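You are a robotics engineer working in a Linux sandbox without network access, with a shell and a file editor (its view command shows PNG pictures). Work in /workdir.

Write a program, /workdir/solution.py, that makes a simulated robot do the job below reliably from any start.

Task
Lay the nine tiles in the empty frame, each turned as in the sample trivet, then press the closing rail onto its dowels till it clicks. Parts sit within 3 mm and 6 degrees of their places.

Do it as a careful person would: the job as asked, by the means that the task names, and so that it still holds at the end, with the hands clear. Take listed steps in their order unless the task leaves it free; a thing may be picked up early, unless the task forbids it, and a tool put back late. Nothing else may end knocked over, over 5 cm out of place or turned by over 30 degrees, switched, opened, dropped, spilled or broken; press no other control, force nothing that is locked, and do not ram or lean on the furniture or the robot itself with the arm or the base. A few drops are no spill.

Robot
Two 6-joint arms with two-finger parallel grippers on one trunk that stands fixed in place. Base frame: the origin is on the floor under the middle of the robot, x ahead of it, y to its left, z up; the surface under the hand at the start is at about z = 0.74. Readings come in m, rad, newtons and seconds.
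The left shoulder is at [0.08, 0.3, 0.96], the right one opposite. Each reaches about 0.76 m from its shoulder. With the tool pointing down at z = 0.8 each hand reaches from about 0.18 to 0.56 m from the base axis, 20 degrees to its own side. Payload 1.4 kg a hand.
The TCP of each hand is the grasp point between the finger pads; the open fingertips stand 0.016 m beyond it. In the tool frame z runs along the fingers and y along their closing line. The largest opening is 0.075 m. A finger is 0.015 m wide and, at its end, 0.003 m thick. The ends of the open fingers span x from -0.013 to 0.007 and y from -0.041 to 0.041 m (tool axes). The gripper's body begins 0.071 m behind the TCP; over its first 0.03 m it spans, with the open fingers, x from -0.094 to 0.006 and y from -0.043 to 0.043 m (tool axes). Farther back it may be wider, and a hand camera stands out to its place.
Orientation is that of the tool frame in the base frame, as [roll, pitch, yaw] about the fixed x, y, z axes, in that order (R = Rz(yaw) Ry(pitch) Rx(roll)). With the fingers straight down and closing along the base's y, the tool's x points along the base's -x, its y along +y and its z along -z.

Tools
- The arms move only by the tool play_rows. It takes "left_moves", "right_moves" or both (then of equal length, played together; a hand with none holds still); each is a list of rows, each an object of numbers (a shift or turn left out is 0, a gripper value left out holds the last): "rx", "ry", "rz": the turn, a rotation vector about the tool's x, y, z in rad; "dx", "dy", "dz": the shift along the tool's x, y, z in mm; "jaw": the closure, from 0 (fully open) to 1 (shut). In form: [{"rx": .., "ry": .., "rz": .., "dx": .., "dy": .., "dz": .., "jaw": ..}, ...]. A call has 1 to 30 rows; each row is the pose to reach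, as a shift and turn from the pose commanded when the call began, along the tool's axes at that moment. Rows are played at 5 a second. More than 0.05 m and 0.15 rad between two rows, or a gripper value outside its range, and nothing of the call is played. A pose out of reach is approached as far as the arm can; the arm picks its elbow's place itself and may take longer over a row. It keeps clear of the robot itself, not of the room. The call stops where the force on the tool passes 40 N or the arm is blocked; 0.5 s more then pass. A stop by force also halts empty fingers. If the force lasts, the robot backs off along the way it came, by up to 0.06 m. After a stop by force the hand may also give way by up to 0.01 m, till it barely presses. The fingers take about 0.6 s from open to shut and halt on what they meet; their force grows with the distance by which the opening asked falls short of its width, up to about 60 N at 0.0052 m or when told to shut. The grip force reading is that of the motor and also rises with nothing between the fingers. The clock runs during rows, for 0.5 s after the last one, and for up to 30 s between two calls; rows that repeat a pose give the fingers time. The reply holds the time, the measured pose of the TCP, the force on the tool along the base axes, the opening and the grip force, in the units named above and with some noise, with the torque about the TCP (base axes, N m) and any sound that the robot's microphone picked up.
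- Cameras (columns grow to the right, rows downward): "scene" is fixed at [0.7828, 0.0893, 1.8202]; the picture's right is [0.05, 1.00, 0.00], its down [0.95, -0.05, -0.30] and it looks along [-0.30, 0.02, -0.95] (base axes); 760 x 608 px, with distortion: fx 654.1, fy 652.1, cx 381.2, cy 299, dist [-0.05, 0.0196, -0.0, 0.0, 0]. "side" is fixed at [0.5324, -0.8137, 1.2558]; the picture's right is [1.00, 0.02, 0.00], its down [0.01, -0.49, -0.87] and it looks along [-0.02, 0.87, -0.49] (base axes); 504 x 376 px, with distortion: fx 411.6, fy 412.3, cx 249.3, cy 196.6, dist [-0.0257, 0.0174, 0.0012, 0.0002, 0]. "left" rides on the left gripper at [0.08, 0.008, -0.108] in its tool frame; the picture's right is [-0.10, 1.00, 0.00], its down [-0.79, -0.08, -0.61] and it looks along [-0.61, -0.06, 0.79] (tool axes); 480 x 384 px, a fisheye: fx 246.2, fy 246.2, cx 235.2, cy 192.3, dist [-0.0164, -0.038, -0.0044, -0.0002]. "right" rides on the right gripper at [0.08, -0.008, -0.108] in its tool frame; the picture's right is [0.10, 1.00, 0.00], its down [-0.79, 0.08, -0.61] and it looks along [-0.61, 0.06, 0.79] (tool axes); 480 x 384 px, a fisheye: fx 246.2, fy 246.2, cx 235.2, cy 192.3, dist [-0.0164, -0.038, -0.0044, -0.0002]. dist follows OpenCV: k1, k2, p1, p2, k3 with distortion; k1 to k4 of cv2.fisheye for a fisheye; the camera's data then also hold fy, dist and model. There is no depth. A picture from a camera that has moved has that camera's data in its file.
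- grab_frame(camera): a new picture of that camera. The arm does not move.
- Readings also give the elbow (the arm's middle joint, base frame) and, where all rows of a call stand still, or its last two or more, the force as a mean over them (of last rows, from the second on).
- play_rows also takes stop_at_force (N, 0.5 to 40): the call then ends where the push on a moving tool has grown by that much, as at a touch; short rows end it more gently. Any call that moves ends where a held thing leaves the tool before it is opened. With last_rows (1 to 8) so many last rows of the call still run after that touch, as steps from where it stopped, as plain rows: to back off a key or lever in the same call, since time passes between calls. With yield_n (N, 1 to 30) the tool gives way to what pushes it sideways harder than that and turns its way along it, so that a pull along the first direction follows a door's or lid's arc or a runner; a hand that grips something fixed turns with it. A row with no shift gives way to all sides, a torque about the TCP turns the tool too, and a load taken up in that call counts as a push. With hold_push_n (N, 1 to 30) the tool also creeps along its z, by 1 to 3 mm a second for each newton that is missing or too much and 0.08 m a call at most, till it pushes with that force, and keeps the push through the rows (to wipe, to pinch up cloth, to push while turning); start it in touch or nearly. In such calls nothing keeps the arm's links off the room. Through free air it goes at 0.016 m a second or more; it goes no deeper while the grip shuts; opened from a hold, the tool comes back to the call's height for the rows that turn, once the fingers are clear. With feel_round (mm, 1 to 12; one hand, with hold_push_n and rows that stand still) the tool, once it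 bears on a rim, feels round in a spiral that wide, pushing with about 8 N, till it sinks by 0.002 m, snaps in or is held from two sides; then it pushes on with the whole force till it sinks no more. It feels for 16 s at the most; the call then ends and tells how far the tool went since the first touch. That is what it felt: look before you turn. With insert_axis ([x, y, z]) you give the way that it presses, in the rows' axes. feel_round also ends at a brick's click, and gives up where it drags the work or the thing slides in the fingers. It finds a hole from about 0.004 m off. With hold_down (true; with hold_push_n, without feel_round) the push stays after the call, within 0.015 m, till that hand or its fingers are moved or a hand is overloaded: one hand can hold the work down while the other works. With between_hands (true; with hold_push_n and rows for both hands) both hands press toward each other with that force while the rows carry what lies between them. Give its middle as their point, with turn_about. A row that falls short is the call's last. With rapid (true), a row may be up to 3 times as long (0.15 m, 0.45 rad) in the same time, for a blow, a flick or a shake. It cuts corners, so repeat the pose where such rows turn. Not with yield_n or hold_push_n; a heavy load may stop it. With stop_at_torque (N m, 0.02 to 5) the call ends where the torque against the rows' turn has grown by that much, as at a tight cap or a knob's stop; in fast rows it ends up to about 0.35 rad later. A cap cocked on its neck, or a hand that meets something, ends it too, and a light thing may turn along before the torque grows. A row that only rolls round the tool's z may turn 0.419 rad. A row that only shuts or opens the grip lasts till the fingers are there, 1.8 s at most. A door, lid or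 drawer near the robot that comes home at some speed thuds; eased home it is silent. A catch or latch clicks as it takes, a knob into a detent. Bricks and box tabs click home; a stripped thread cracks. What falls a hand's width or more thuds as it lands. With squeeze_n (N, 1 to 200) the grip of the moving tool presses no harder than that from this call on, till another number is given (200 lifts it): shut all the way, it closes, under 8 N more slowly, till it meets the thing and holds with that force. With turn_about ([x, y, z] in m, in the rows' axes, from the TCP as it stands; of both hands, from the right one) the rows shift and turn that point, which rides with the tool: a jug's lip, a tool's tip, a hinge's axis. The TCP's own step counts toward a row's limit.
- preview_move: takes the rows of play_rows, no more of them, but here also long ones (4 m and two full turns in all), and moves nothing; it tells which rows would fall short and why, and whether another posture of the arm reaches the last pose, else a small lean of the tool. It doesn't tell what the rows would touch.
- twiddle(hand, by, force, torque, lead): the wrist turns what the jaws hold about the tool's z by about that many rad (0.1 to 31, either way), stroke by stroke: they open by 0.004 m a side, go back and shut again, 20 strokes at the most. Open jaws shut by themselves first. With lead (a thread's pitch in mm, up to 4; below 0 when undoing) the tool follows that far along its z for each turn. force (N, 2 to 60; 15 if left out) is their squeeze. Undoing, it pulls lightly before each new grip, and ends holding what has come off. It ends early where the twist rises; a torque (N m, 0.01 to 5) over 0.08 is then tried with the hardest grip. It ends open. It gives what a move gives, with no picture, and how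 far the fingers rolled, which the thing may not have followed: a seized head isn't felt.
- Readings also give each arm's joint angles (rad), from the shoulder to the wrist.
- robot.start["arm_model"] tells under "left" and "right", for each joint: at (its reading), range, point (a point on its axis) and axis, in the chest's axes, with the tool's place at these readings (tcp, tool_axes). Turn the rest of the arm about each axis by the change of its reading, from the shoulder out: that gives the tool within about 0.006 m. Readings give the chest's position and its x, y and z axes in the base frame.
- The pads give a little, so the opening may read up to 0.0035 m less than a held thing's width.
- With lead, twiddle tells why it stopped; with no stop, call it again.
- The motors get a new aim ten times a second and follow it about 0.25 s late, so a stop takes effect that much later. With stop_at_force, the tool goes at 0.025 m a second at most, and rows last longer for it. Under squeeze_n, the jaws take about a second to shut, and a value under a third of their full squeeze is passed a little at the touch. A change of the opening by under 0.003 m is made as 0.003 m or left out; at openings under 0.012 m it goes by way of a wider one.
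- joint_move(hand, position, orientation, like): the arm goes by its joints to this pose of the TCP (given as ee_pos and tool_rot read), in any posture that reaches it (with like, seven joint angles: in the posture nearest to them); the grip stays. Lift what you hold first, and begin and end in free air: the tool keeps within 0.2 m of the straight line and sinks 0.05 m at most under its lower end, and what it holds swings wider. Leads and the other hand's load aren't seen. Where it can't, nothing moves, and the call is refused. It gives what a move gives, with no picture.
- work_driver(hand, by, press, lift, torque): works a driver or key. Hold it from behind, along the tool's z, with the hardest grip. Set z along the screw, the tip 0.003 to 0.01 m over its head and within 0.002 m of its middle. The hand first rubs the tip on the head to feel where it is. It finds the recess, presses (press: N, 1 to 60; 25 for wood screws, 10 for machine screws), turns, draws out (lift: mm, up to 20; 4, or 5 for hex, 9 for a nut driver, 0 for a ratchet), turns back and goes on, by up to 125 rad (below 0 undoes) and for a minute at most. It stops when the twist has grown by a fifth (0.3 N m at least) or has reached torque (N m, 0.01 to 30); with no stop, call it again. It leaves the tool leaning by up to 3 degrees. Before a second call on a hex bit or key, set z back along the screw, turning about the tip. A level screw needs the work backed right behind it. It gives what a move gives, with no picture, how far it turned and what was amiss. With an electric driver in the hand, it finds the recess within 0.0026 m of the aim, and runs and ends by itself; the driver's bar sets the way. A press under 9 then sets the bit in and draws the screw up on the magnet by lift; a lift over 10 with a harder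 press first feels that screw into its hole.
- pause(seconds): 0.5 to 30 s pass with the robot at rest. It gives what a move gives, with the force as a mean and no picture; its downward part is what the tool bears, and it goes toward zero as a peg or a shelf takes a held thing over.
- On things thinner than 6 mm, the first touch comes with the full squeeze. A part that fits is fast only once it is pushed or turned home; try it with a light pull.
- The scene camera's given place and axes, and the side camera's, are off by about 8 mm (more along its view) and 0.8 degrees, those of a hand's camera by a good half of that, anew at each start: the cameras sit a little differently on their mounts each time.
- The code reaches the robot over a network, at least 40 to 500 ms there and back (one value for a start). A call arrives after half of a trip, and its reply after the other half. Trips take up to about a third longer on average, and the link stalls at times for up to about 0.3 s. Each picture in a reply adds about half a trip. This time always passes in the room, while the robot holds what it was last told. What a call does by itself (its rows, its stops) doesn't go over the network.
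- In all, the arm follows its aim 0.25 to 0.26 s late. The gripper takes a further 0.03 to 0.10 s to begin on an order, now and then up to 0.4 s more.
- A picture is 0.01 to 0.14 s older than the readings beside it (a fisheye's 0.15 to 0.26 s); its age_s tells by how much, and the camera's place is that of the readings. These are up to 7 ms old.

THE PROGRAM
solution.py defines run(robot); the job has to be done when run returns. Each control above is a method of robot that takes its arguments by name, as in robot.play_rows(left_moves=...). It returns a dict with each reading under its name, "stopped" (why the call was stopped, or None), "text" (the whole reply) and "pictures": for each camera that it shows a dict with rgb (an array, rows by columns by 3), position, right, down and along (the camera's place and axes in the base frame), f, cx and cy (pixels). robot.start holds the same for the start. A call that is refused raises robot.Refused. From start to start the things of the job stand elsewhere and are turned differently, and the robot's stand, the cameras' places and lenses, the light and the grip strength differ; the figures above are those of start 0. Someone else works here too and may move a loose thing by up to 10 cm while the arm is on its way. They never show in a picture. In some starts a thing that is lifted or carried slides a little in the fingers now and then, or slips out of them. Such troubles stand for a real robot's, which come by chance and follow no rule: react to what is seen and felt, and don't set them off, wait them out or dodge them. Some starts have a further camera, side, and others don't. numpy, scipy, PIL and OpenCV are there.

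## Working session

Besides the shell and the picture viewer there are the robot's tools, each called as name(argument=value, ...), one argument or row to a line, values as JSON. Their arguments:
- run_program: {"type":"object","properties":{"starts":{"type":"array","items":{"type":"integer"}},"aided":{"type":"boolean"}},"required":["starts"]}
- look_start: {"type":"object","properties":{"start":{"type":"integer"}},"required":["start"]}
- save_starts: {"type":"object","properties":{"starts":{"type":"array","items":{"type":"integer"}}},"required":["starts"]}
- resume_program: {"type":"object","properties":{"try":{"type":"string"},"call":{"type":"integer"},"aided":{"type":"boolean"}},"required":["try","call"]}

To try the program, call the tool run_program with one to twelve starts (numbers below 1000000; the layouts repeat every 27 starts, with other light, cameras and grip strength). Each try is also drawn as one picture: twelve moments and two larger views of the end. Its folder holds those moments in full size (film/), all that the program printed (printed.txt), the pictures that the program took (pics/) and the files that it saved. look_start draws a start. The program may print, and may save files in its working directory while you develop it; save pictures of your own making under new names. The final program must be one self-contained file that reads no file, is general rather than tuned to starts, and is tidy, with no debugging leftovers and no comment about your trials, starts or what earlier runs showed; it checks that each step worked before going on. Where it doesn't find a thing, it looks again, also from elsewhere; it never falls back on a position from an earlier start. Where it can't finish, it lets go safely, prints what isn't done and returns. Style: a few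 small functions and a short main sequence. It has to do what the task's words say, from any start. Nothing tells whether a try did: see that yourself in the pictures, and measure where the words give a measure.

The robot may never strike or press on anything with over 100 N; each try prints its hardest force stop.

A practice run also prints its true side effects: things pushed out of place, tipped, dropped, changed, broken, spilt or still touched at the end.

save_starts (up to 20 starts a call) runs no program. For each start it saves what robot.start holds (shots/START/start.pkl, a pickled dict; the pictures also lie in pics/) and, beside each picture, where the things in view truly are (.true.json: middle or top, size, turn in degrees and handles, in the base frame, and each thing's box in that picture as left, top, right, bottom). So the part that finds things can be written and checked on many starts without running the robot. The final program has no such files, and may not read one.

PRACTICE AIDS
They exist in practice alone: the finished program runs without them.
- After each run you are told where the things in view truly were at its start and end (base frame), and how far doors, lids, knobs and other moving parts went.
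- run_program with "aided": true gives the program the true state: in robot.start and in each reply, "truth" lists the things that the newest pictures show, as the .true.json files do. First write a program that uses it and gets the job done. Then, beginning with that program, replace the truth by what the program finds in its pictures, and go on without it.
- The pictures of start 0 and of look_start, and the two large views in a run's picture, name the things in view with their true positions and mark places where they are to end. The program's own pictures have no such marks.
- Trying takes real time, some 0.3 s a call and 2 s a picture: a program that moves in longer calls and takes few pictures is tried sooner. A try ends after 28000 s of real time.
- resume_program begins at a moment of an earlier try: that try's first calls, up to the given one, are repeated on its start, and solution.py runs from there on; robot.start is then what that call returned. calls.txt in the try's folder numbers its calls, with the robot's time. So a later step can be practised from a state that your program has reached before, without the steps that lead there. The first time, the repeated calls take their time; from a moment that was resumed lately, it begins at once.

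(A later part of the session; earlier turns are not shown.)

```bash
cd /workdir; cat src/d_arm.py src/e_map.py
```

```text
# ---------------------------------------------------------------- the arms

OPENING = 75 * MM
TIP = 16 * MM
FINGER = MM * np.array([(-42.7, 0, -35.7), (-26.8, 0, -11.3), (-18.1, 0, 2.6), (-6, 0, 15.7), (3.7, 0, 15.7),
                        (6, 0.8, 13.7), (6, 1.9, 12.3), (6, 6.4, -12.9), (6, 14.3, -31.9), (6, 23, -53)])
FINGER_ROOT = MM * np.array([(6, 25, -70), (-65, 0, -70)])
PALM = MM * np.array([(10, -70, -61), (10, 70, -61), (10, 70, -160), (10, -70, -160)])
JOINTS = [0, 1, 3, 4, 5, 6]
STICTION = np.array([3.5, 15, 6, 11, 6.5, 6]) * 1e-3
SPARE = np.array([0.05, 0.08, 0.27, 0.06, 0.06, 0.08])
SCATTER = np.array([1.3, 3, 3.5, 4, 2.5, 2]) * 1e-3


def fingers(outline, gap):
    """An outline of one finger, placed on both, in the tool's axes."""
    one = outline + [0, gap / 2, 0]
    return one, one * [1, -1, 1]


def find_mount(picture, nominal, gap):
    """The camera's true place on the hand, from the dark outline of the fingers in its picture."""
    grey = np.log(cv2.GaussianBlur(picture['rgb'].astype(np.float32).mean(2), (0, 0), 0.8) + 10)
    one, other = fingers(between(FINGER, 4), gap)
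    points = apply(inv(nominal), np.r_[one, other[::-1]])
    pixels = project(picture, points)
    outward = normals(pixels, pixels + np.vstack([np.gradient(side, axis=0) for side in np.split(pixels, 2)]))
    best = np.zeros(3)
    for step, count, width in ((1.5, 11, 2.5), (0.5, 4, 1.3), (0.15, 4, 1.0)):
        trials = best + np.array(list(itertools.product(range(-count, count + 1), repeat=3))) * step * MM * [1, 1, 1.5]
        pixels = project(picture, points - trials[:, None])
        contrast = np.tanh(2 * (sample(grey, pixels + width * outward) - sample(grey, pixels - width * outward))).mean(1)
        best = trials[contrast.argmax()]
    return nominal @ shift(*best), contrast.max()


def pointing(lean, roll=0.0):
    """The tool's turn with the fingers down and leaning toward x, the hand camera behind them."""
    return turn(y=-lean) @ turn(z=roll) @ turn(y=np.pi)


class Arm:
    """One arm. Poses are true ones: the readings, put right by what the hand camera has measured."""

    def __init__(self, robot, name):
        self.robot, self.name, self.reading = robot, name, robot.start
        model, chest = robot.start['arm_model'][name], np.array(robot.start['chest position'])
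        self.zero = np.array(model['at'])[JOINTS]
        self.limits = np.array(model['range'])[JOINTS].T + [[0.05], [-0.05]]
        self.limits[0, 2] = 0.45
        self.pivots = np.array(model['point'])[JOINTS] + chest
        self.axes = np.array(model['axis'])[JOINTS] / norm(np.array(model['axis'])[JOINTS])[:, None]
        self.home = pose_of(chest + model['tcp'], model['tool_axes'])
        self.base = self.pivots[0]
        self.bias, self.doubt = np.zeros(9), np.diag(np.r_[[0.015, 0.015, 0.005], DEG * np.array([1, 1, 1, 3, 3, 3])] ** 2)
        self.rest_shift, self.rest_turn = np.zeros(3), np.eye(4)
        self.sag, self.stiction = np.zeros(6), STICTION
        self.mount, self.aim, self.load = None, None, None
        self.note(robot.start)

    # ---- kinematics

    def chain(self, joints):
        """The tool's pose at these joint angles, and how it moves with each of them."""
        pose, axes, pivots = np.eye(4), np.zeros((6, 3)), np.zeros((6, 3))
        for i, (axis, pivot, angle) in enumerate(zip(self.axes, self.pivots, joints - self.zero)):
            axes[i], pivots[i] = pose[:3, :3] @ axis, apply(pose, pivot)
            step = turn(*axis * angle)
            step[:3, 3] = pivot - step[:3, :3] @ pivot
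            pose = pose @ step
        pose = pose @ self.home
        return pose, np.c_[np.cross(axes, pose[:3, 3] - pivots), axes].T

    def solve(self, goal, joints, low, high):
        """The joint angles that come nearest to the goal, and whether they reach it."""
        weight, last = np.array([1, 1, 1, 0.2, 0.2, 0.2]), np.inf
        for _ in range(40):
            pose, slope = self.chain(joints)
            miss, slope = weight * difference(goal, pose), weight[:, None] * slope
            if norm(miss) < 2e-5 or abs(last - norm(miss)) < 0.01 * norm(miss):
                break
            step = slope.T @ np.linalg.solve(slope @ slope.T + 2e-5 * np.eye(6), miss)
            joints, last = np.clip(joints + step * min(1, 0.5 / np.abs(step).max()), low, high), norm(miss)
        return joints, norm(miss) < 3e-4

    def true_pose(self, joints):
        return shift(*self.bias[:3] + self.rest_shift) @ self.chain(joints + self.bias[3:])[0] @ self.rest_turn

    def joints_for(self, pose, guess=None, spare=0.0):
        """The joint readings for a true pose, and whether the arm reaches it with the spare angles left."""
        goal = shift(*-self.bias[:3] - self.rest_shift) @ pose @ inv(self.rest_turn)
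        if guess is None:
            x, y = goal[:2, 3] - self.base[:2]
            side = apply(turn(z=-np.arctan2(y, x)), goal[:3, 1])
            guess = np.array([np.arctan2(y, x), 0.8, 1.4, 0.8, QUARTER, np.arctan2(side[0], side[1])])
        low, high = self.limits + self.bias[3:]
        joints, reached = self.solve(goal, guess + self.bias[3:], low + spare, high - spare)
        return joints - self.bias[3:], reached

    def distance(self, pose):
        return norm(pose[:2, 3] - self.base[:2])

    def bearing(self, pose):
        return np.arctan2(*(pose[:2, 3] - self.base[:2])[::-1])

    def reaches(self, *poses):
        """Whether the arm gets to all these poses, with the hand clear of the robot itself."""
        for pose in poses:
            joints, reached = self.joints_for(pose, spare=SPARE)
            tool = self.chain(joints)[0]
            folded = self.distance(tool @ shift(*BULK[0, :3])) < 0.1
            if not reached or folded or room(KEEP_OUT, tool, [ROBOT_STAND]) < 0:
                return False
        return True

    # ---- readings and calibration

    def note(self, reply):
        self.reading = reply
        self.gap = reply[self.name + '_finger_gap']
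        self.read_pose = shift(*reply[self.name + '_ee_pos'])
        self.read_pose[:3, :3] = Rotation.from_euler('xyz', reply[self.name + '_tool_rot']).as_matrix()
        self.joints = self.solve(self.read_pose, np.array(reply[self.name + '_joint angles'])[JOINTS], -9, 9)[0]

    @property
    def pose(self):
        return self.true_pose(self.joints)

    def correct(self, pose):
        """Takes in a measured pose of the tool: learns the joints' offsets and keeps the rest as it is here."""
        self.rest_shift, self.rest_turn = np.zeros(3), np.eye(4)
        slope = np.c_[np.eye(6)[:, :3], self.chain(self.joints + self.bias[3:])[1]]
        self.doubt += np.diag(np.r_[[0.5 * MM] * 3, [0.05 * DEG] * 6] ** 2)
        noise = np.diag(np.array([4 * MM, 4 * MM, 2 * MM, DEG, DEG, 1.5 * DEG]) ** 2)
        gain = self.doubt @ slope.T @ inv(slope @ self.doubt @ slope.T + noise)
        self.bias = self.bias + gain @ difference(pose, self.pose)
        self.doubt = self.doubt - gain @ slope @ self.doubt
        model = self.pose
        self.rest_shift = pose[:3, 3] - model[:3, 3]
        self.rest_turn[:3, :3] = model[:3, :3].T @ pose[:3, :3]

    def photograph(self):
        return self.robot.grab_frame(camera=self.name)['pictures'][self.name]

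    def measure_mount(self):
        picture = self.photograph()
        mount, contrast = find_mount(picture, inv(self.read_pose) @ camera_pose(picture), self.gap)
        self.mount = mount if contrast > 0.6 else None
        return self.mount is not None

    def view(self):
        """A new picture from the hand camera, without the gripper's own parts."""
        view, pose = View(self.photograph(), self.pose @ self.mount), self.pose
        for outline in fingers(np.r_[FINGER, FINGER_ROOT], self.gap):
            view.hide(apply(pose, outline))
        view.hide(apply(pose, PALM))
        return view

    # ---- motion

    def play(self, aims, jaw=None, **options):
        """Plays rows to the joint aims, in as many calls as it takes."""
        for first in range(0, len(aims), 30):
            chunk, origin = aims[first:first + 30], inv(self.chain(self.aim)[0])
            steps = [twist(origin @ self.chain(aim)[0]) * [1e3, 1e3, 1e3, 1, 1, 1] for aim in chunk]
            rows = [dict(zip(('dx', 'dy', 'dz', 'rx', 'ry', 'rz'), step.tolist())) for step in steps]
            if jaw is not None:
                rows[0]['jaw'] = jaw
            self.note(self.robot.play_rows(**{self.name + '_moves': rows}, **options))
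            self.aim = chunk[-1]
            if self.reading['stopped'] or 'out of reach' in self.reading['text']:
                self.aim = self.joints
                raise Failed(f"the {self.name} arm: {self.reading['stopped'] or 'a place is out of reach'}")

    def jump(self, joints):
        """Goes by the joints to these angles, which also makes the robot's aim known."""
        pose = self.chain(joints)[0]
        self.note(self.robot.joint_move(hand=self.name, position=pose[:3, 3].tolist(),
                                        orientation=Rotation.from_matrix(pose[:3, :3]).as_euler('xyz').tolist(),
                                        like=np.insert(joints, 2, 0).tolist()))
        self.aim = joints

    def follow(self, path):
        """Leads the joints through the path. Each is aimed ahead by its friction, which is learnt on the way."""
        aims = [self.aim]
        for here, there in zip([self.joints, *path], path):
            ways = np.sign(there - here)
            lead = self.sag + ways * self.stiction
            for aim in [here + lead] * (len(aims) == 1) + [there + lead]:
                step = twist(inv(self.chain(aims[-1])[0]) @ self.chain(aim)[0])
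                count = 2 + int(max(norm(step[:3]) / 0.045, norm(step[3:]) / 0.135))
                aims += list(np.linspace(aims[-1], aim, count)[1:])
        self.play(aims[1:] + aims[-1:])
        short = np.clip(path[-1] - self.joints, -0.012, 0.012) * np.abs(ways)
        self.sag = np.clip(self.sag + 0.35 * short, -0.02, 0.02)
        self.stiction = np.clip(self.stiction + 0.1 * ways * short, 0.5 * STICTION, 1.6 * STICTION)

    def nudge(self, goal, tolerance):
        """A small move. Joints move in jerks, so only those are used that do more good than harm."""
        miss = difference(goal, self.pose) / tolerance
        slope = self.chain(self.joints + self.bias[3:])[1] / tolerance[:, None]
        options = []
        for used in list(itertools.product((0, 1), repeat=6))[1:]:
            step = np.linalg.lstsq(slope * used, miss, rcond=None)[0] * used
            options.append((norm(miss - slope @ step) ** 2 + ((slope * used * SCATTER) ** 2).sum(), step))
        self.follow([self.joints + min(options, key=lambda option: option[0])[1]])

    def way(self, joints, goal):
        """Joint angles along a line to the goal, straight except near the shoulder, with the lean changing evenly."""
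        end, path = self.joints_for(goal)[0], []
        start, goal = self.true_pose(joints), self.true_pose(end)
        least = min(0.3, self.distance(start), self.distance(goal))
        count = int(max(norm(goal[:3, 3] - start[:3, 3]) / 0.022, np.abs(end - joints).max() / 0.07)) + 2
        for part in (1 - np.cos(np.arange(1, count) * np.pi / count)) / 2:
            guess, blend = joints + part * (end - joints), start + part * (goal - start)
            pose = self.true_pose(guess)
            pose = pose @ turn(*np.cross(blend[2, :3] / norm(blend[2, :3]), pose[2, :3]))
            pose[:3, 3] = blend[:3, 3]
            pose[:2, 3] += (pose[:2, 3] - self.base[:2]) * max(0, least / self.distance(pose) - 1)
            path.append(self.joints_for(pose, guess)[0])
        return path + [end]

    def move(self, *goals):
        if norm(difference(goals[-1], self.true_pose(self.joints_for(goals[-1])[0]))[:3]) > 2 * MM:
            raise Failed(f'the {self.name} arm does not reach a place')
        path = [self.joints]
        for goal in goals:
            path += self.way(path[-1], goal)
        self.follow(path[1:])

    def is_at(self, goal, tolerance):
        return np.all(np.abs(difference(goal, self.pose)) < tolerance)

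    def settle(self, goal, tolerance):
        if not self.is_at(goal, 5 * tolerance):
            self.move(goal)
        for _ in range(6):
            if not self.is_at(goal, tolerance):
                self.nudge(goal, tolerance)

    def set_gap(self, gap, **options):
        if abs(gap - self.gap) > 2 * MM:
            self.play([self.aim] * 3, jaw=float(np.clip(1 - gap / OPENING, 0, 1)), **options)


# ---------------------------------------------------------------- what lies where

def read_sample(view, guess):
    """The sample's pose and, for each cell, its tile and that tile's quarter turns; None if it does not show well."""
    kinds = [(shape, turns) for shape in TILES for turns in range(round(shape.period / QUARTER))]
    above, readings = np.array([0, 0, 10.0]), []
    templates = [template([Thing(shape, turn(z=turns * QUARTER))], np.eye(4), above, PITCH / 20)
                 for shape, turns in kinds]
    for stretch in np.linspace(-0.15, 0.15, 21):
        plane = shift(*stretch * (guess[:3, 3] - view.pose[:3, 3])) @ guess
        scores, places = likeness(view, plane, (0.22, 0.25), PITCH / 20, templates)
        total = sum(np.roll(scores.max(0), (-20 * row, -20 * column), (0, 1)) for row, column in CELLS)[20:-20, 20:-20]
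        i, j = np.array(np.unravel_index(total.argmax(), total.shape)) + 20
        readings.append((total.max(), shift(*places[i, j] - plane[:3, 3]) @ plane,
                         {(row, column): scores[:, i + 20 * row, j + 20 * column] for row, column in CELLS}))
    _, pose, cells = max(readings, key=lambda reading: reading[0])
    if min(scores.max() for scores in cells.values()) < 0.55:
        return None
    return pose, {cell: kinds[scores.argmax()] for cell, scores in cells.items()}


class Table:
    """The map of the table: the frame, the sample, the loose things and the tiles that are laid."""

    def __init__(self):
        self.frame, self.easel, self.pattern = None, None, None
        self.loose, self.laid, self.rail, self.closed = [], {}, None, False
        self.mishaps = []

    def place(self, cell):
        """Where a cell's tile belongs, in the frame's axes."""
        return shift(cell[0] * PITCH, cell[1] * PITCH, THICK) @ turn(z=self.pattern[cell][1] * QUARTER)

    def laid_tiles(self):
        return [tile.moved(self.frame.pose) for tile in self.laid.values()]

    def laid_things(self):
        return self.laid_tiles() + ([self.rail.moved(self.frame.pose)] if self.rail else [])

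    def things(self, but=None):
        return [thing for thing in (self.frame, *self.laid_things(), *self.loose) if thing is not but]

    def suits(self, tile, cell):
        """Whether a tile is the cell's kind, is turned its way and lies in line to be pushed or spread into it."""
        miss = difference(inv(self.frame.pose) @ tile.pose, self.place(cell))
        return (tile.shape is self.pattern[cell][0] and -40 * MM < miss[0] < 5 * MM and abs(miss[1]) < 14 * MM
                and abs(wrap(miss[5], tile.shape.period)) < 10 * DEG)

    def adopt(self, thing, cell):
        self.loose.remove(thing)
        if thing.shape is RAIL:
            self.rail = thing.moved(inv(self.frame.pose))
        else:
            self.laid[cell] = thing.moved(inv(self.frame.pose))

    def is_short(self, cell):
        return self.laid[cell].pose[0, 3] < ROW_STOPS[cell[0]] - 1.3 * MM

    def is_narrow(self, row):
        outer = [self.laid[cell].pose[1, 3] for cell in ((row, 1), (row, -1)) if cell in self.laid]
        return len(outer) == 2 and (row, 0) not in self.laid and outer[0] - outer[1] < 101.8 * MM

    def is_stray(self, thing):
        return self.in_frame(thing.pose, 20 * MM)

    def grudge(self, arm, tool):
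        """A cost for taking hold as in a step that went wrong."""
        return sum(0.4 for other, pose in self.mishaps
                   if other is arm and apart(pose, tool) < 0.01 and norm(difference(pose, tool)[3:]) < 6 * DEG)

    def open_cells(self):
        """The cells that can be filled now: rows from the back, and in a row the middle last."""
        left = [cell for cell in CELLS if cell not in self.laid]
        return [cell for cell in left if cell[0] == left[0][0] and abs(cell[1]) == abs(left[0][1])]

    def missing(self, shape):
        """How many things of this shape are still to be put in and are not on the map."""
        wanted = int(not self.rail) if shape is RAIL else sum(self.pattern[cell][0] is shape for cell in CELLS if cell not in self.laid)
        return wanted - sum(thing.shape is shape for thing in self.loose)

    def in_frame(self, pose, margin=0.0):
        return np.abs((inv(self.frame.pose) @ pose)[:2, 3]).max() < FRAME.boxes[0][1][0] + margin

    def resting(self, shape, pose):
        """The pose of a thing that lies flat at this place."""
        return level(pose, TABLE + FLOOR * self.in_frame(pose) - shape.boxes[0][0][2])

    def find_frame(self, view):
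        riders = self.laid_things() if self.frame else []
        pose = self.frame and locate(view, self.frame, riders=riders, half=0.13, swing=0.5, slack=FLAT)
        if pose is None and not riders:
            pose = locate(view, Thing(FRAME, shift(0.5, 0, TABLE + FLOOR)), half=(0.3, 0.5), swing=0.5, slack=FLAT)
        if pose is not None:
            self.frame = Thing(FRAME, pose)

    def find_loose(self, view):
        """Puts what the view shows on the map. Things that it does not show stay, as far as their number allows."""
        for thing in (self.easel, *self.laid_tiles()):
            view.hide_thing(thing)
        for shape in [*TILES, RAIL]:
            known = [thing for thing in self.loose if thing.shape is shape]
            self.loose = [thing for thing in self.loose if thing.shape is not shape]
            if shape is RAIL:
                view.hide_thing(self.frame)
            for thing in [*self.sightings(view, shape), *known] if self.missing(shape) > 0 else ():
                taken = any(apart(thing.pose, other.pose) < 0.035 for other in self.loose + self.laid_tiles())
                if self.missing(shape) > 0 and not taken:
                    self.loose.append(thing)

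    def sightings(self, view, shape):
        plane, found = self.resting(shape, shift(0.5, 0.6)), []
        plane[1, 3] = 0
        for score, pose in itertools.islice(candidates(view, Thing(shape, plane), (0.34, 0.66), np.pi), 8):
            pose, agreement = fit(view, Thing(shape, pose), slack=FLAT, scales=(1.5, 1))
            if score > 0.55 and score + agreement > 0.7 + shape.agreement and (shape is not RAIL or is_brown(view, pose)):
                found.append((score + agreement, Thing(shape, self.resting(shape, pose))))
        return [thing for _, thing in sorted(found, key=lambda sighting: -sighting[0])]


def is_brown(view, pose):
    """Whether a rail at this pose is redder than the table beside it, as shadows and the robot's parts are not."""
    strip = plane_grid(pose, (0.07, 0.02), 0.005)
    light, red, _ = np.median(sample(view.image, view.pixels(strip)), axis=0).T
    redness = red / (light + 10)
    return redness[4] > max(redness[0], redness[-1]) + 0.02
```

```bash
cd /workdir; cat src/f_plan.py src/h_main.py src/z_dev.py; cat keys.py m.py modes.py
```

```text
# ---------------------------------------------------------------- planning

LEANS = DEG * np.array([20, 10, 30, 0, 38, -10])
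LIFT = 45 * MM
SECTIONS = MM * np.array([(15.7, -6, 2.5), (2.6, -18, 4), (-11.3, -27, 6.4), (-35.7, -43, 16), (-55, -94, 24)])
BULK = MM * np.array([(88, 8, -119, 20), (88, -8, -119, 20), (-44, 0, -100, 48), (-44, 0, -150, 45), (-44, 0, -210, 55)])
KEEP_OUT = MM * np.array([(x, side * y, z, radius) for side in (1, -1) for x, y, z, radius in
                          ((0, 40, 15, 52), (0, 40, -70, 55), (-61, 27, -40, 71), (70, 0, -119, 74))])
ROBOT_STAND = Thing(Shape('stand', [((-150, -450, 0), (145, 450, 70), BLACK, BLACK)]), shift(z=TABLE))


@dataclass
class Step:
    """One thing to do, and the skill that does it. The grip is the tool's pose in the axes of the thing."""
    skill: callable
    arm: Arm
    thing: Thing
    grip: np.ndarray
    goal: np.ndarray = None
    cell: tuple = None


def hand_balls(gap):
    """The hand's outline as balls (x, y, z, radius) in the tool's axes."""
    z, front, thick = np.r_[SECTIONS[:1], between(SECTIONS, 3)].T
    one = np.vstack([np.c_[x + 0 * z, y + 0 * z, z] for x in (front, 6 * MM) for y in (0, thick)])
    return np.r_[np.pad(np.vstack(fingers(one, gap)), ((0, 0), (0, 1))), BULK]


def room(balls, pose, things):
    """The least distance between the balls, placed at pose, and the things."""
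    least = 1.0
    for thing in things:
        points = apply(inv(thing.pose) @ pose, balls[:, :3])
        for low, high, _, _ in thing.shape.boxes:
            outside = np.maximum(low - points, points - high)
            least = min(least, (norm(np.maximum(outside, 0)) + np.minimum(outside.max(1), 0) - balls[:, 3]).min())
    return least


def obstacles(table, pose, but):
    """What is in the way at this place. Within the frame, its floor does not count."""
    frame = Thing(WALLS, table.frame.pose) if table.in_frame(pose) else table.frame
    return [frame, *(thing for thing in table.things(but) if thing is not table.frame)]


def hand_room(table, pose, gap, but=None):
    over_table = (apply(pose, BULK[:, :3])[:, 2] - BULK[:, 3]).min() - TABLE
    return min(over_table - 8 * MM, room(hand_balls(gap), pose, obstacles(table, pose, but)),
               room(hand_balls(gap), pose, [table.easel]) - 10 * MM)


def tips_at(x, depth, lean, roll=0.0):
    """The tool's pose with the fingertips at x and their lowest corner at a depth below zero."""
    return shift(x, 0, 5 * MM * abs(np.sin(lean)) - depth) @ pointing(lean, roll) @ shift(z=-TIP)


def width_of(shape):
    return 2 * shape.boxes[0][1][1]


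def grips(shape):
    """The ways to hold a thing, the best first."""
    if shape is RAIL:
        return [turn(z=side * np.pi) @ tips_at(x, 5.5 * MM, lean)
                for x in (0, -35 * MM, 35 * MM, -65 * MM) for lean in np.sort(LEANS[:-1]) for side in range(2)]
    return [turn(z=side * QUARTER) @ tips_at(-13 * MM, 7 * MM, lean) for lean in LEANS for side in range(4)]


def pusher(lean):
    """The grip in which the front edges of the fingers touch a tile's near face."""
    tool = tips_at(0, 5.5 * MM, lean)
    edge = apply(tool, FINGER[3::-1])
    return shift(-25 * MM - max(edge[0, 0], np.interp(0, edge[:, 2], edge[:, 0]))) @ tool


def launch_of(cell):
    """Where a tile is lowered: outer ones a finger's room from the wall, middle ones half way into their gap."""
    return shift(ROW_STOPS[cell[0]] - (5 if cell[1] else 28) * MM, cell[1] * 42.5 * MM, THICK)


def reaching(table, arms, choices, *poses):
    """The first arm and grip that serve at all these poses in the frame, with room to rise."""
    for grip, arm in itertools.product(choices, sorted(arms, key=lambda arm: arm.distance(table.frame.pose))):
        tools = [table.frame.pose @ pose @ grip for pose in poses]
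        if arm.reaches(*tools, above(tools[-1], LIFT)):
            return arm, grip
    raise Failed('no arm reaches a place in the frame')


def holds_at(table, arms, thing, pose):
    """The (arm, grip number) pairs that can take or leave the thing at this pose, and what each costs."""
    costs = {}
    for number, grip in enumerate(grips(thing.shape)):
        tool = pose @ grip
        near = [arm for arm in arms if 0.15 < arm.distance(tool) < 0.68]
        space = hand_room(table, tool, width_of(thing.shape) + 10 * MM, thing) if near else 0
        for arm in near if space > 2 * MM else ():
            if arm.reaches(tool, above(tool, LIFT)):
                costs[arm, number] = 0.003 * number + 30 * max(0, 12 * MM - space) + table.grudge(arm, tool)
    return costs


def free_spots(table, thing):
    """Poses on the table with room round them, where a thing can be put down to be taken anew."""
    spots, others = [], table.things(thing) + [ROBOT_STAND]
    reach = thing.shape.radius + (20 if thing.shape is RAIL else 30) * MM
    for target in ((0.32, 0), (0.36, -0.2), (0.36, 0.2)):
        grid = plane_grid(shift(*target, TABLE + 5 * MM), (0.12, 0.12), 0.02).reshape(-1, 3)
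        for place in sorted(grid, key=lambda point: norm(point[:2] - target)):
            if room(np.array([[0, 0, 0, reach]]), shift(*place), others) > 0:
                spots.append(table.resting(thing.shape, shift(*place)))
                break
    return [spot @ turn(z=yaw + 1e-3) for spot in spots for yaw in np.arange(0, 2 * np.pi, QUARTER)]


def last_steps(table, arms, thing, cell):
    """The steps that put a tile in its cell or the rail on its dowels, with their costs, by (arm, grip number)."""
    if cell:
        goals = [launch_of(cell) @ turn(z=table.pattern[cell][1] * QUARTER + yaw)
                 for yaw in np.arange(0, 2 * np.pi - 0.1, thing.shape.period)]
    else:
        goals = [RAIL_SEAT, RAIL_SEAT @ turn(z=np.pi)]
    steps = {}
    for (number, grip), goal, arm in itertools.product(enumerate(grips(thing.shape)), goals, arms):
        tool = table.frame.pose @ goal @ grip
        suits = (goal @ grip)[1, 1] > 0.9 if cell else tilt_of(tool) > 155 * DEG and abs(grip[0, 3]) < 0.05
        if suits and arm.reaches(tool, above(tool, LIFT), shift(8 * MM) @ tool):
            steps[arm, number] = 0.0, Step(lay_tile if cell else set_rail, arm, thing, grip, goal, cell)
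    return steps


def relay_steps(table, thing, spots, onward=None):
    """The steps that leave the thing at a spot from which one of the onward steps can be made."""
    steps = {}
    for spot, holds in spots:
        costs = [0] if onward is None else [onward[hold][0] + holds[hold] for hold in holds.keys() & onward.keys()]
        for (arm, number), cost in holds.items() if costs else ():
            cost += 1 + min(costs) + 0.5 * apart(spot, table.frame.pose)
            if cost < steps.get((arm, number), [np.inf])[0]:
                steps[arm, number] = cost, Step(put_down, arm, thing, grips(thing.shape)[number], spot)
    return steps


def first_steps(table, arms, things, cell, aside=False):
    """The (cost, step) pairs that start one of these things on its way to a cell, to the dowels or aside."""
    starts = [(thing, holds_at(table, arms, thing, thing.pose)) for thing in things]
    ahead, spots = None if aside else last_steps(table, arms, things[0], cell), None
    for _ in range(4 * any(holds for _, holds in starts)):
        options = [(ahead[hold][0] + holds[hold] + apart(thing.pose, table.frame.pose), replace(ahead[hold][1], thing=thing))
                   for thing, holds in starts for hold in holds if hold in (ahead or ())]
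        if options:
            return options
        spots = spots or [(spot, holds_at(table, arms, things[0], spot)) for spot in free_spots(table, things[0])]
        ahead = relay_steps(table, things[0], spots, ahead)
    return []


def drag_steps(table, arms, thing):
    """The (cost, step) pairs that slide a thing, under closed fingertips, to where it is easier to take."""
    def awkward(pose):
        return (max(0, min(arm.distance(pose) for arm in arms) - 0.53) + max(0, 0.3 - pose[0, 3])
                + 0.1 * table.in_frame(pose, thing.shape.radius))

    outline = np.pad(thing.shape.points[thing.shape.points[:, 2] < 0] * [1, 1, 0.3], ((0, 0), (0, 1)))
    slides = []
    for angle, length in itertools.product(np.arange(0, 360, 20) * DEG, (0.03, 0.06, 0.09, 0.13)):
        way = length * np.array([np.cos(angle), np.sin(angle)])
        space = min(room(outline, shift(*part * way) @ thing.pose, [table.easel, *obstacles(table, thing.pose, thing)])
                    for part in np.arange(length, 0.005, -0.015) / length)
        end = shift(*way) @ thing.pose
        slides.append((awkward(end) + 0.2 * length + 8 * max(0, 12 * MM - space), end))
    options = []
    for arm, lean, roll in itertools.product(arms, DEG * np.array([25, 0, 40, 50, 56]), (QUARTER, -QUARTER)):
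        point = apply(inv(thing.pose), arm.base) * [1, 1, 0]
        inset = thing.shape.boxes[0][1] * (0.7, 0, 0) if thing.shape is RAIL else 12 * MM
        grip = shift(*np.clip(point, -inset, inset)) @ turn(z=arm.bearing(thing.pose) - yaw_of(thing.pose)) @ tips_at(0, 0, lean, roll)
        start = thing.pose @ grip
        if hand_room(table, start, 0, thing) > 3 * MM and arm.reaches(start, above(start, 30 * MM)):
            for cost, end in sorted(slides, key=lambda slide: slide[0])[:12]:
                if hand_room(table, end @ grip, 0, thing) > 3 * MM and arm.reaches(end @ grip):
                    options.append((cost + 0.02 * lean + table.grudge(arm, start), Step(drag, arm, thing, grip, end)))
                    break
    return options


def mending_step(table, arms):
    """A push for a laid tile that is short of its cell, or the spreading of a row that has no room for its middle."""
    for (row, column), tile in sorted(table.laid.items()):
        x, y = tile.pose[:2, 3]
        if table.is_short((row, column)) and (row - 1, column) not in table.laid:
            arm, grip = reaching(table, arms, map(pusher, LEANS[[2, 0, 4, 1]]),
                                 shift(x - 10 * MM, y, THICK), shift(ROW_STOPS[row], y, THICK))
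            return Step(push_home, arm, tile, grip, cell=(row, column))
    for row in ROW_STOPS:
        if table.is_narrow(row):
            place = shift(ROW_STOPS[row], 0, THICK)
            arm, grip = reaching(table, arms, [tips_at(4 * MM, 6 * MM, lean) for lean in LEANS], place)
            return Step(spread_row, arm, table.frame, place @ grip, cell=(row, 0))
    return None


def moving_step(table, arms):
    """The best step that clears the frame of a stray thing, or else brings on a tile, or at last the rail."""
    strays = [thing for thing in table.loose if table.is_stray(thing)]
    needs = [(cell, [thing for thing in table.loose if thing.shape is (table.pattern[cell][0] if cell else RAIL)])
             for cell in table.open_cells() or [None]]
    needs = [(None, strays[:1])] if strays else [(cell, things) for cell, things in needs if things]
    options = [option for cell, things in needs for option in first_steps(table, arms, things, cell, bool(strays))]
    options = options or [option for _, things in needs for thing in things for option in drag_steps(table, arms, thing)]
    return min(options, key=lambda option: option[0], default=(0, None))[1]

# ---------------------------------------------------------------- the job

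def scene_view(robot):
    picture = robot.grab_frame(camera='scene')['pictures']['scene']
    return View(picture, camera_pose(picture))


def calibrate(table, arm):
    """Measures how the camera sits on the hand, and lets the arm learn its errors from views of the frame."""
    toward, views = arm.bearing(table.frame.pose), 0
    for heading, lean, back in ((-0.5, 0.45, 0.12), (-1.4, 0.2, 0.14), (0, 0.4, 0.18), (-1, 0.5, 0.1)):
        pose = level(table.frame.pose, 0.85) @ turn(z=toward) @ shift(-back) @ turn(z=heading * toward) @ pointing(lean)
        for _ in range(8):
            if not arm.reaches(pose):
                pose = shift(-0.02 * np.cos(toward), -0.02 * np.sin(toward)) @ pose
        approach(arm, pose)
        if arm.mount is not None or arm.measure_mount():
            with suppress(Failed):
                see_frame(table, arm, arm.view())
                views += 1
        if views == 2:
            return park(arm)
    raise Failed(f'the {arm.name} camera does not see the frame')


def survey(robot, table, arms):
    for arm in arms:
        park(arm)
    view = scene_view(robot)
    table.find_frame(view)
    table.find_loose(view)


def next_step(table, arms):
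    if table.rail:
        arm, grip = reaching(table, arms, [tips_at(0, 0, lean) for lean in DEG * np.array([0, 8, 16, 24])], level(RAIL_SEAT, 0.01) @ turn(z=-QUARTER))
        return Step(press_rail, arm, table.rail, shift(*RAIL_SEAT[:3, 3]) @ grip)
    return mending_step(table, arms) or moving_step(table, arms)


def let_go(table, arm):
    """After a mishap: sets down what the hand still holds, and takes the hand away."""
    step = arm.load
    if step and arm.gap > width_of(step.thing.shape) - 5 * MM:
        arm.move(above(arm.pose, max(0, TABLE + 0.06 - arm.pose[2, 3])))
        for spot in sorted(free_spots(table, step.thing), key=lambda spot: apart(spot, arm.pose)):
            if arm.reaches(spot @ step.grip, above(spot @ step.grip, LIFT)):
                put_down(table, replace(step, goal=spot))
                break
    arm.load = None
    arm.set_gap(min(OPENING, arm.gap + 8 * MM))
    park(arm)
    arm.jump(arm.joints)


def run(robot):
    arms, table = [Arm(robot, name) for name in ('right', 'left')], Table()
    for arm in arms:
        arm.jump(arm.joints)
        park(arm)
        arm.set_gap(OPENING)
    view = scene_view(robot)
    table.find_frame(view)
    pose, table.pattern = read_sample(view, shift(0.25, 0, 0.12) @ table.frame.pose @ turn(y=-EASEL_TILT))
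    table.easel = Thing(EASEL, pose)
    for arm in arms:
        calibrate(table, arm)
    step, mishaps = None, 0
    for _ in range(LIMIT[0]):
        if not (step and step.skill in (lay_tile, set_rail)):
            survey(robot, table, arms)
        step = next_step(table, arms)
        if step is None:
            print('no step')
            return
        for arm in arms:
            if arm is not step.arm:
                park(arm)
        try:
            step.skill(table, step)
        except Failed as mishap:
            print('MISHAP', mishap)
            table.mishaps.append((step.arm, step.thing.pose @ step.grip))
            let_go(table, step.arm)
            step = None
            if len(table.mishaps) > 3:
                return
        if table.closed:
            break
    for arm in arms:
        park(arm)


# ================= development harness
import pickle,time,traceback,os
LOG=[];PICS=[];NOW=[0,0];TRUTH=[None];LIMIT=[1000]
np.set_printoptions(precision=1,suppress=True,linewidth=220)
def say(*a): print('%5.0f'%NOW[0],*a)
def six(T): return '[%.1f %.1f %.1f | %.1f %.1f %.1f]'%tuple(twist(T)/[MM,MM,MM,DEG,DEG,DEG])
def flat(T): return '(%.1f %.1f %.1f y%.1f t%.1f)'%(*T[:3,3]/MM,yaw_of(T)/DEG,tilt_of(T)/DEG)
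class Spy:
    def __init__(s,r): s.r=r;s.start=r.start;s.Refused=r.Refused
    def __getattr__(s,n):
        def call(**k):
            r=getattr(s.r,n)(**k);NOW[1]+=1
            if 't' in r: NOW[0]=r['t']
            if 'truth' in r and n=='grab_frame': TRUTH[0]=r['truth'];LOG.append(('truth',NOW[1],r['truth']))
            for c in r.get('pictures',{}).values():
                c['n']=len(PICS);PICS.append({**c,'rgb':cv2.imencode('.png',c['rgb'])[1],'t':NOW[0],'call':NOW[1]})
            if n!='grab_frame':
                extra=[l for l in r['text'].split('\n') if not l.startswith(("t:","left_","right_","chest")) and "joints allow" not in l]
                if extra: say('   TEXT',NOW[1],extra)
                LOG.append(('call',NOW[1],n,{a:b for a,b in r.items() if a not in('text','pictures','truth')}))
            return r
        return call
def pack(ts): return [(t.shape.name,t.pose.copy()) for t in ts]
def wrapf(name,before=None,after=None):
    f=globals()[name]
    def g(*a,**k):
        if before: before(*a,**k)
        r=f(*a,**k)
        if after: after(r,*a,**k)
        return r
    globals()[name]=g
AG=[0]
wrapf('fit',after=lambda r,*a,**k:AG.__setitem__(0,r[1]))
def _loc(r,view,thing,others=(),riders=(),half=15*MM,swing=6*DEG,slack=FREE,**k):
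    LOG.append(('locate',view.picture['n'],view.pose.copy(),np.packbits(view.clear>0),pack([thing]),pack(others),pack(riders),half,swing,slack,r,AG[0],k))
    say('    p%d'%view.picture['n'],thing.shape.name,'ag %.2f'%AG[0],'NOT FOUND' if r is None else six(inv(thing.pose)@r))
wrapf('locate',after=_loc)
def _anchor(arm,view,known,seen): LOG.append(('anchor',arm.name,arm.joints.copy(),known@inv(seen)@arm.pose,NOW[0]))
wrapf('anchor',before=_anchor)
def _step(s,table,arms):
    say('MAP frame',flat(table.frame.pose),'missing',[table.missing(x) for x in TILES+[RAIL]],'call',NOW[1])
    LOG.append(('map',NOW[1],pickle.dumps((pack(table.things()),table.easel.pose,{c:(t.shape.name,t.pose) for c,t in table.laid.items()}))))
    if isinstance(s,Step): say('STEP',s.skill.__name__,s.arm.name,s.thing.shape.name,flat(s.thing.pose),'lean %.0f'%(180-tilt_of(s.grip)/DEG),'->',s.cell,flat(s.goal) if s.goal is not None else '')
wrapf('next_step',after=_step)
wrapf('see_held',after=lambda r,table,step,view:say('   grip',flat(step.grip@shift(z=TIP)),'gap %.1f'%(step.arm.gap/MM),'F',step.arm.reading[step.arm.name+'_grip_force']))
wrapf('look_while_holding',after=lambda r,table,step:say('   held vs goal',(difference(r,step.goal)/[MM,MM,MM,DEG,DEG,DEG])))
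wrapf('see_laid',after=lambda r,table,arm,*cells:say('   tile',*[flat(table.laid[c].pose) for c in cells],'tips',(inv(table.frame.pose)@arm.pose@shift(z=TIP))[:3,3]/MM))
wrapf('see_rail',after=lambda r,table,arm:say('   rail',flat(table.rail.pose),difference(table.rail.pose,level(table.rail.pose,0))[3:5]/DEG))
wrapf('find_mount',after=lambda r,p,n,g:say('mount',(r[0]-n)[:3,3]/MM,'%.2f'%r[1]))
wrapf('calibrate',after=lambda r,t,arm:say('bias',arm.bias[:3]/MM,arm.bias[3:]/DEG))
_sg=Arm.set_gap
def _set_gap(a,g,**k):
    _sg(a,g,**k)
    if 33*MM<g<52*MM: say('   gap asked %.1f got %.1f F %.1f'%(g/MM,a.gap/MM,a.reading[a.name+'_grip_force']))
Arm.set_gap=_set_gap
_run=run
def run(robot):
    try: _run(Spy(robot))
    finally: print('\n'*3+' '*1500);pickle.dump((robot.start,LOG,PICS),open('log.pkl','wb'))
KEYS={(-0.026, 0.244): 0, (-0.538, 0.086): 1, (0.298, 0.255): 2, (0.265, 0.208): 3, (0.293, 0.248): 4, (0.468, 0.154): 5, (0.293, 0.251): 6, (0.468, 0.147): 7, (0.061, -0.047): 8, (0.251, 0.192): 9, (0.572, 0.332): 10, (-0.538, 0.084): 11, (-0.588, 0.091): 12, (0.323, 0.295): 13, (-0.593, 0.084): 14, (-0.771, 0.058): 15, (0.222, 0.154): 16, (-0.688, 0.079): 17, (0.07, -0.045): 18, (0.489, 0.185): 19, (0.182, 0.105): 20, (0.101, 0.002): 21, (-0.017, 0.318): 22, (-0.398, 0.112): 23, (0.452, 0.136): 24, (0.504, 0.209): 25, (-0.393, 0.11): 26}
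MODES={1:'rail',2:'rail',5:'rail',19:'drag',14:'drag',21:'drag',0:'row',9:'row'}
_ms=moving_step
def which(robot):
    j=robot.start['left_joint angles'];return KEYS[min(KEYS,key=lambda k:abs(k[0]-j[0])+abs(k[1]-j[1]))]
_run2=run
def run(robot):
    global moving_step
    s=which(robot);mode=MODES.get(s%27,'full');print('layout',s,mode)
    if mode=='rail': Table.open_cells=lambda t:[];LIMIT[0]=5
    if mode=='row': LIMIT[0]=6
    if mode=='drag':
        LIMIT[0]=4
        def moving_step(table,arms):
            o=[o for t in table.loose if not holds_at(table,arms,t,t.pose) for o in drag_steps(table,arms,t)]
            return min(o,key=lambda o:o[0],default=(0,None))[1]
    _run2(robot)
```

```bash
cd /workdir; cat src/g_skills.py
```

```text
# ---------------------------------------------------------------- looking with a hand

ROUGH = np.array([1.5 * MM, 1.5 * MM, 1.6 * MM, 2 * DEG, 2 * DEG, 1.5 * DEG])
FINE = np.array([0.7 * MM, 0.7 * MM, 1.3 * MM, 1.2 * DEG, 1.2 * DEG, 0.6 * DEG])
LENGTHWISE = np.array([0.7 * MM, 1.5 * MM, 1.4 * MM, 2 * DEG, 2 * DEG, 1.2 * DEG])
IN_GRIP = np.array([0.01, 0.01, 0.005, 0.1, 0.1, 0.05])


def anchor(arm, view, known, seen):
    """Puts the arm's and the view's pose right, so that what was seen lies at its known pose."""
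    error = known @ inv(seen)
    view.pose = error @ view.pose
    arm.correct(error @ arm.pose)


def see_frame(table, arm, view, besides=()):
    """Finds the frame in a hand's view and takes the hand's pose from it."""
    for half, swing in ((15 * MM, 3 * DEG), (0.12, 25 * DEG)):
        seen = locate(view, table.frame, besides, table.laid_things(), half, swing)
        if seen is not None:
            break
    else:
        raise Failed('the frame does not show')
    if apart(seen, table.frame.pose) > 0.05 or abs(wrap(yaw_of(seen) - yaw_of(table.frame.pose))) > 9 * DEG:
        table.frame.pose = level(seen, TABLE + FLOOR)
    anchor(arm, view, table.frame.pose, seen)


def see_loose(table, arm, thing):
    """Finds a loose thing with the hand's camera and takes the hand's pose from it, if it lies as the map says."""
    view = arm.view()
    seen = locate(view, thing, table.things(thing), half=25 * MM, swing=8 * DEG)
    if seen is None:
        table.loose.remove(thing)
        table.find_loose(view)
        raise Failed(f'the {thing.shape.name} does not lie where it was')
    miss = difference(thing.pose, seen)
    if abs(miss[2]) < 14 * MM and norm(miss[3:5]) < 6 * DEG and norm(miss[:2]) < 0.02 and abs(miss[5]) < 5 * DEG:
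        anchor(arm, view, thing.pose, seen)
    else:
        thing.pose = seen


def see_held(table, step, view):
    """Measures how the thing sits in the fingers, and leaves it out of the view."""
    held = Thing(step.thing.shape, step.arm.pose @ inv(step.grip))
    seen = locate(view, held, table.things(step.thing), half=12 * MM, swing=0, slack=IN_GRIP)
    if seen is None:
        raise Failed(f'the {held.shape.name} does not show in the fingers')
    step.grip = inv(seen) @ step.arm.pose
    view.hide_thing(Thing(held.shape, seen))


def look_while_holding(table, step):
    """The held thing's pose in the frame's axes, from a new picture."""
    view = step.arm.view()
    see_held(table, step, view)
    see_frame(table, step.arm, view)
    return inv(table.frame.pose) @ step.arm.pose @ inv(step.grip)


def see_laid(table, arm, *cells):
    """Measures the tiles of these cells. One that does not show counts as loose again."""
    view = arm.view()
    see_frame(table, arm, view)
    for cell in cells:
        tile = table.laid.pop(cell)
        expected = tile.moved(table.frame.pose)
        seen = locate(view, expected, [table.frame, *table.laid_things()], half=14 * MM, swing=6 * DEG, slack=FLAT)
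        if seen is None or not table.suits(Thing(tile.shape, seen), cell):
            table.loose.append(expected if seen is None else Thing(tile.shape, seen))
            raise Failed(f'the {tile.shape.name} does not lie in its cell')
        tile.pose = inv(table.frame.pose) @ seen
        table.laid[cell] = tile


# ---------------------------------------------------------------- moving things

def approach(arm, goal):
    arm.move(above(arm.pose, max(0, 0.86 - arm.pose[2, 3])), above(goal, max(0, 0.84 - goal[2, 3])), goal)


def park(arm):
    pose = shift(0.23, 0.44 * np.sign(arm.base[1]), 0.97) @ pointing(0)
    if not arm.is_at(pose, 20 * ROUGH):
        approach(arm, pose)


def pick(table, step):
    arm, thing = step.arm, step.thing
    width = width_of(thing.shape)
    gaps = width + MM * np.array([24, 18, 14, 10])
    gap = next((g for g in gaps if hand_room(table, thing.pose @ step.grip, g, thing) > 6 * MM), gaps[-1])
    arm.set_gap(OPENING)
    approach(arm, above(thing.pose @ step.grip, LIFT))
    see_loose(table, arm, thing)
    arm.move(above(thing.pose @ step.grip, 15 * MM))
    see_loose(table, arm, thing)
    arm.set_gap(gap)
    arm.settle(above(thing.pose @ step.grip, 13 * MM), ROUGH)
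    arm.settle(thing.pose @ step.grip, ROUGH * [1, 1, 0.7, 1, 1, 1])
    if not arm.is_at(thing.pose @ step.grip, 2 * ROUGH):
        raise Failed(f'the fingers did not get down beside the {thing.shape.name}')
    arm.set_gap(0, squeeze_n=30)
    if not width - 4.5 * MM < arm.gap < width + 2 * MM:
        raise Failed(f'the fingers did not close on the {thing.shape.name}')
    arm.load = step
    arm.move(above(arm.pose, LIFT))
    see_held(table, step, arm.view())


def release(table, step):
    step.thing.pose = table.resting(step.thing.shape, step.arm.pose @ inv(step.grip))
    step.arm.load = None
    step.arm.set_gap(width_of(step.thing.shape) + 8 * MM)
    step.arm.move(above(step.arm.pose, LIFT))


def put_down(table, step):
    """Carries a thing to a spot on the table."""
    if not step.arm.load:
        pick(table, step)
    step.arm.move(above(step.goal @ step.grip, LIFT))
    step.arm.move(above(step.goal @ step.grip, -3 * MM))
    release(table, step)


def drag(table, step):
    """Presses lightly on a thing's top with closed fingertips and slides it along."""
    arm, thing = step.arm, step.thing
    arm.set_gap(0, squeeze_n=10)
    approach(arm, above(thing.pose @ step.grip, 30 * MM))
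    see_loose(table, arm, thing)
    arm.move(above(thing.pose @ step.grip, 10 * MM))
    see_loose(table, arm, thing)
    arm.settle(above(thing.pose @ step.grip, 5 * MM), 1.5 * ROUGH)
    start, end = (above(pose @ step.grip, -10 * MM) for pose in (thing.pose, step.goal))
    arm.move(start, *(shift(*part * (end - start)[:3, 3]) @ start for part in (1 / 3, 2 / 3, 1)), above(end, LIFT))
    thing.pose = step.goal


def hover(table, step, height, tolerance):
    """Brings the held thing exactly over its goal in the frame."""
    for _ in range(6):
        look_while_holding(table, step)
        goal = above(table.frame.pose @ step.goal, height) @ step.grip
        if step.arm.is_at(goal, 1.3 * tolerance):
            return
        step.arm.settle(goal, tolerance)


def highest_corner(shape, pose, goal):
    """How far the highest corner of a thing's top is above its goal."""
    low, high = shape.boxes[0][:2]
    return apply(inv(goal) @ pose, list(itertools.product((low[0], high[0]), (low[1], high[1]), [0])))[:, 2].max()


def lower_into(table, step, clearance, depth, enough, tolerance):
    """Lowers the held thing from its clearance to a depth over its goal, and tries anew where it lands on a rim."""
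    arm = step.arm
    arm.move(above(table.frame.pose @ step.goal @ step.grip, LIFT - FLOOR))
    for _ in range(8):
        hover(table, step, clearance, tolerance)
        goal = above(table.frame.pose @ step.goal, depth) @ step.grip
        arm.move(goal)
        for _ in range(3):
            if arm.pose[2, 3] > goal[2, 3] + 1.2 * MM:
                arm.nudge(goal, tolerance)
        if highest_corner(step.thing.shape, look_while_holding(table, step), step.goal) < enough:
            return
        arm.move(above(goal, clearance - depth + 2 * MM))
    raise Failed(f'the {step.thing.shape.name} does not go in')


def lay_tile(table, step):
    pick(table, step)
    lower_into(table, step, 14.5 * MM, 1 * MM, 4.5 * MM, ROUGH if step.cell[1] else FINE)
    if step.cell[1]:
        step.goal = shift(ROW_STOPS[step.cell[0]] - step.goal[0, 3]) @ step.goal
        step.arm.settle(table.frame.pose @ step.goal @ step.grip, LENGTHWISE)
        hover(table, step, 0.5 * MM, LENGTHWISE)
    release(table, step)
    table.adopt(step.thing, step.cell)
    see_laid(table, step.arm, step.cell)


def push_home(table, step):
    """Pushes a laid tile with two fingertips toward the back wall, till it is in line with its row."""
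    arm, tile, stop = step.arm, step.thing, ROW_STOPS[step.cell[0]]

    def behind(x):
        return table.frame.pose @ shift(x, tile.pose[1, 3], THICK) @ step.grip

    def pushed_to():
        return (inv(table.frame.pose) @ arm.pose @ inv(step.grip))[0, 3]

    arm.set_gap(24 * MM)
    approach(arm, above(behind(tile.pose[0, 3] - 9 * MM), 18 * MM))
    see_laid(table, arm, step.cell)
    arm.settle(above(behind(tile.pose[0, 3] - 7 * MM), 10 * MM), ROUGH)
    arm.settle(behind(tile.pose[0, 3] - 6 * MM), ROUGH)
    slack = 0.0
    for _ in range(8):
        x = tile.pose[0, 3]
        if x > stop - 0.7 * MM:
            break
        if x < stop - 10 * MM:
            arm.move(behind(stop - 5 * MM + slack))
        else:
            arm.nudge(behind(stop + slack), LENGTHWISE)
        tile.pose = shift(max(0, pushed_to() - slack - x)) @ tile.pose
        see_laid(table, arm, step.cell)
        if tile.pose[0, 3] > x + 1.5 * MM or pushed_to() - tile.pose[0, 3] > slack:
            slack = pushed_to() - tile.pose[0, 3]
    arm.move(shift(-8 * MM, 0, 4 * MM) @ arm.pose, shift(-10 * MM, 0, LIFT) @ arm.pose)
    see_laid(table, arm, step.cell)


def spread_row(table, step):
    """Opens the fingers between a row's outer tiles, which sets both against the walls."""
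    arm, cells = step.arm, [(step.cell[0], 1), (step.cell[0], -1)]
    arm.set_gap(14 * MM)
    approach(arm, above(table.frame.pose @ step.grip, 20 * MM))
    see_laid(table, arm, *cells)
    arm.settle(above(table.frame.pose @ step.grip, 11 * MM), ROUGH)
    arm.settle(table.frame.pose @ step.grip, ROUGH * [1.5, 0.7, 0.8, 1, 1, 1])
    for gap in (36 * MM, 43 * MM, 50 * MM, 30 * MM):
        arm.set_gap(gap)
    arm.move(above(arm.pose, LIFT))
    for cell in cells:
        table.laid[cell].pose[1, 3] = cell[1] * PITCH
    see_laid(table, arm, *cells)


def set_rail(table, step):
    pick(table, step)
    lower_into(table, step, 13 * MM, 5.5 * MM, 8 * MM, FINE * [1, 1, 1, 0.7, 0.7, 0.5])
    release(table, step)
    step.thing.pose = above(table.frame.pose @ step.goal, 3 * MM)
    table.adopt(step.thing, 'rail')


def see_rail(table, arm):
    """Measures the rail on its dowels."""
    view, rail = arm.view(), table.rail
    see_frame(table, arm, view)
    seen = locate(view, rail.moved(table.frame.pose), [table.frame, *table.laid_tiles()], half=10 * MM, swing=2 * DEG)
    if seen is not None:
        rail.pose = inv(table.frame.pose) @ seen
    return seen


def press_rail(table, step):
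    arm = step.arm
    arm.set_gap(60 * MM)
    approach(arm, above(table.frame.pose @ step.grip, 35 * MM))
    see_rail(table, arm)
    arm.settle(above(table.frame.pose @ step.grip, 10 * MM), ROUGH)
    top = arm.joints
    for force in (8, 14, 20, 26, 30):
        arm.play([arm.aim] * 25, hold_push_n=force)
        say('press', force, arm.reading[arm.name + '_wrist_force'], flat(inv(table.frame.pose) @ arm.pose @ shift(z=TIP)))
        see_rail(table, arm)
        if 'click' in arm.reading['text']:
            break
    arm.jump(top)
    arm.move(above(table.frame.pose @ step.grip, 35 * MM))
    see_rail(table, arm)
    table.closed = True
```

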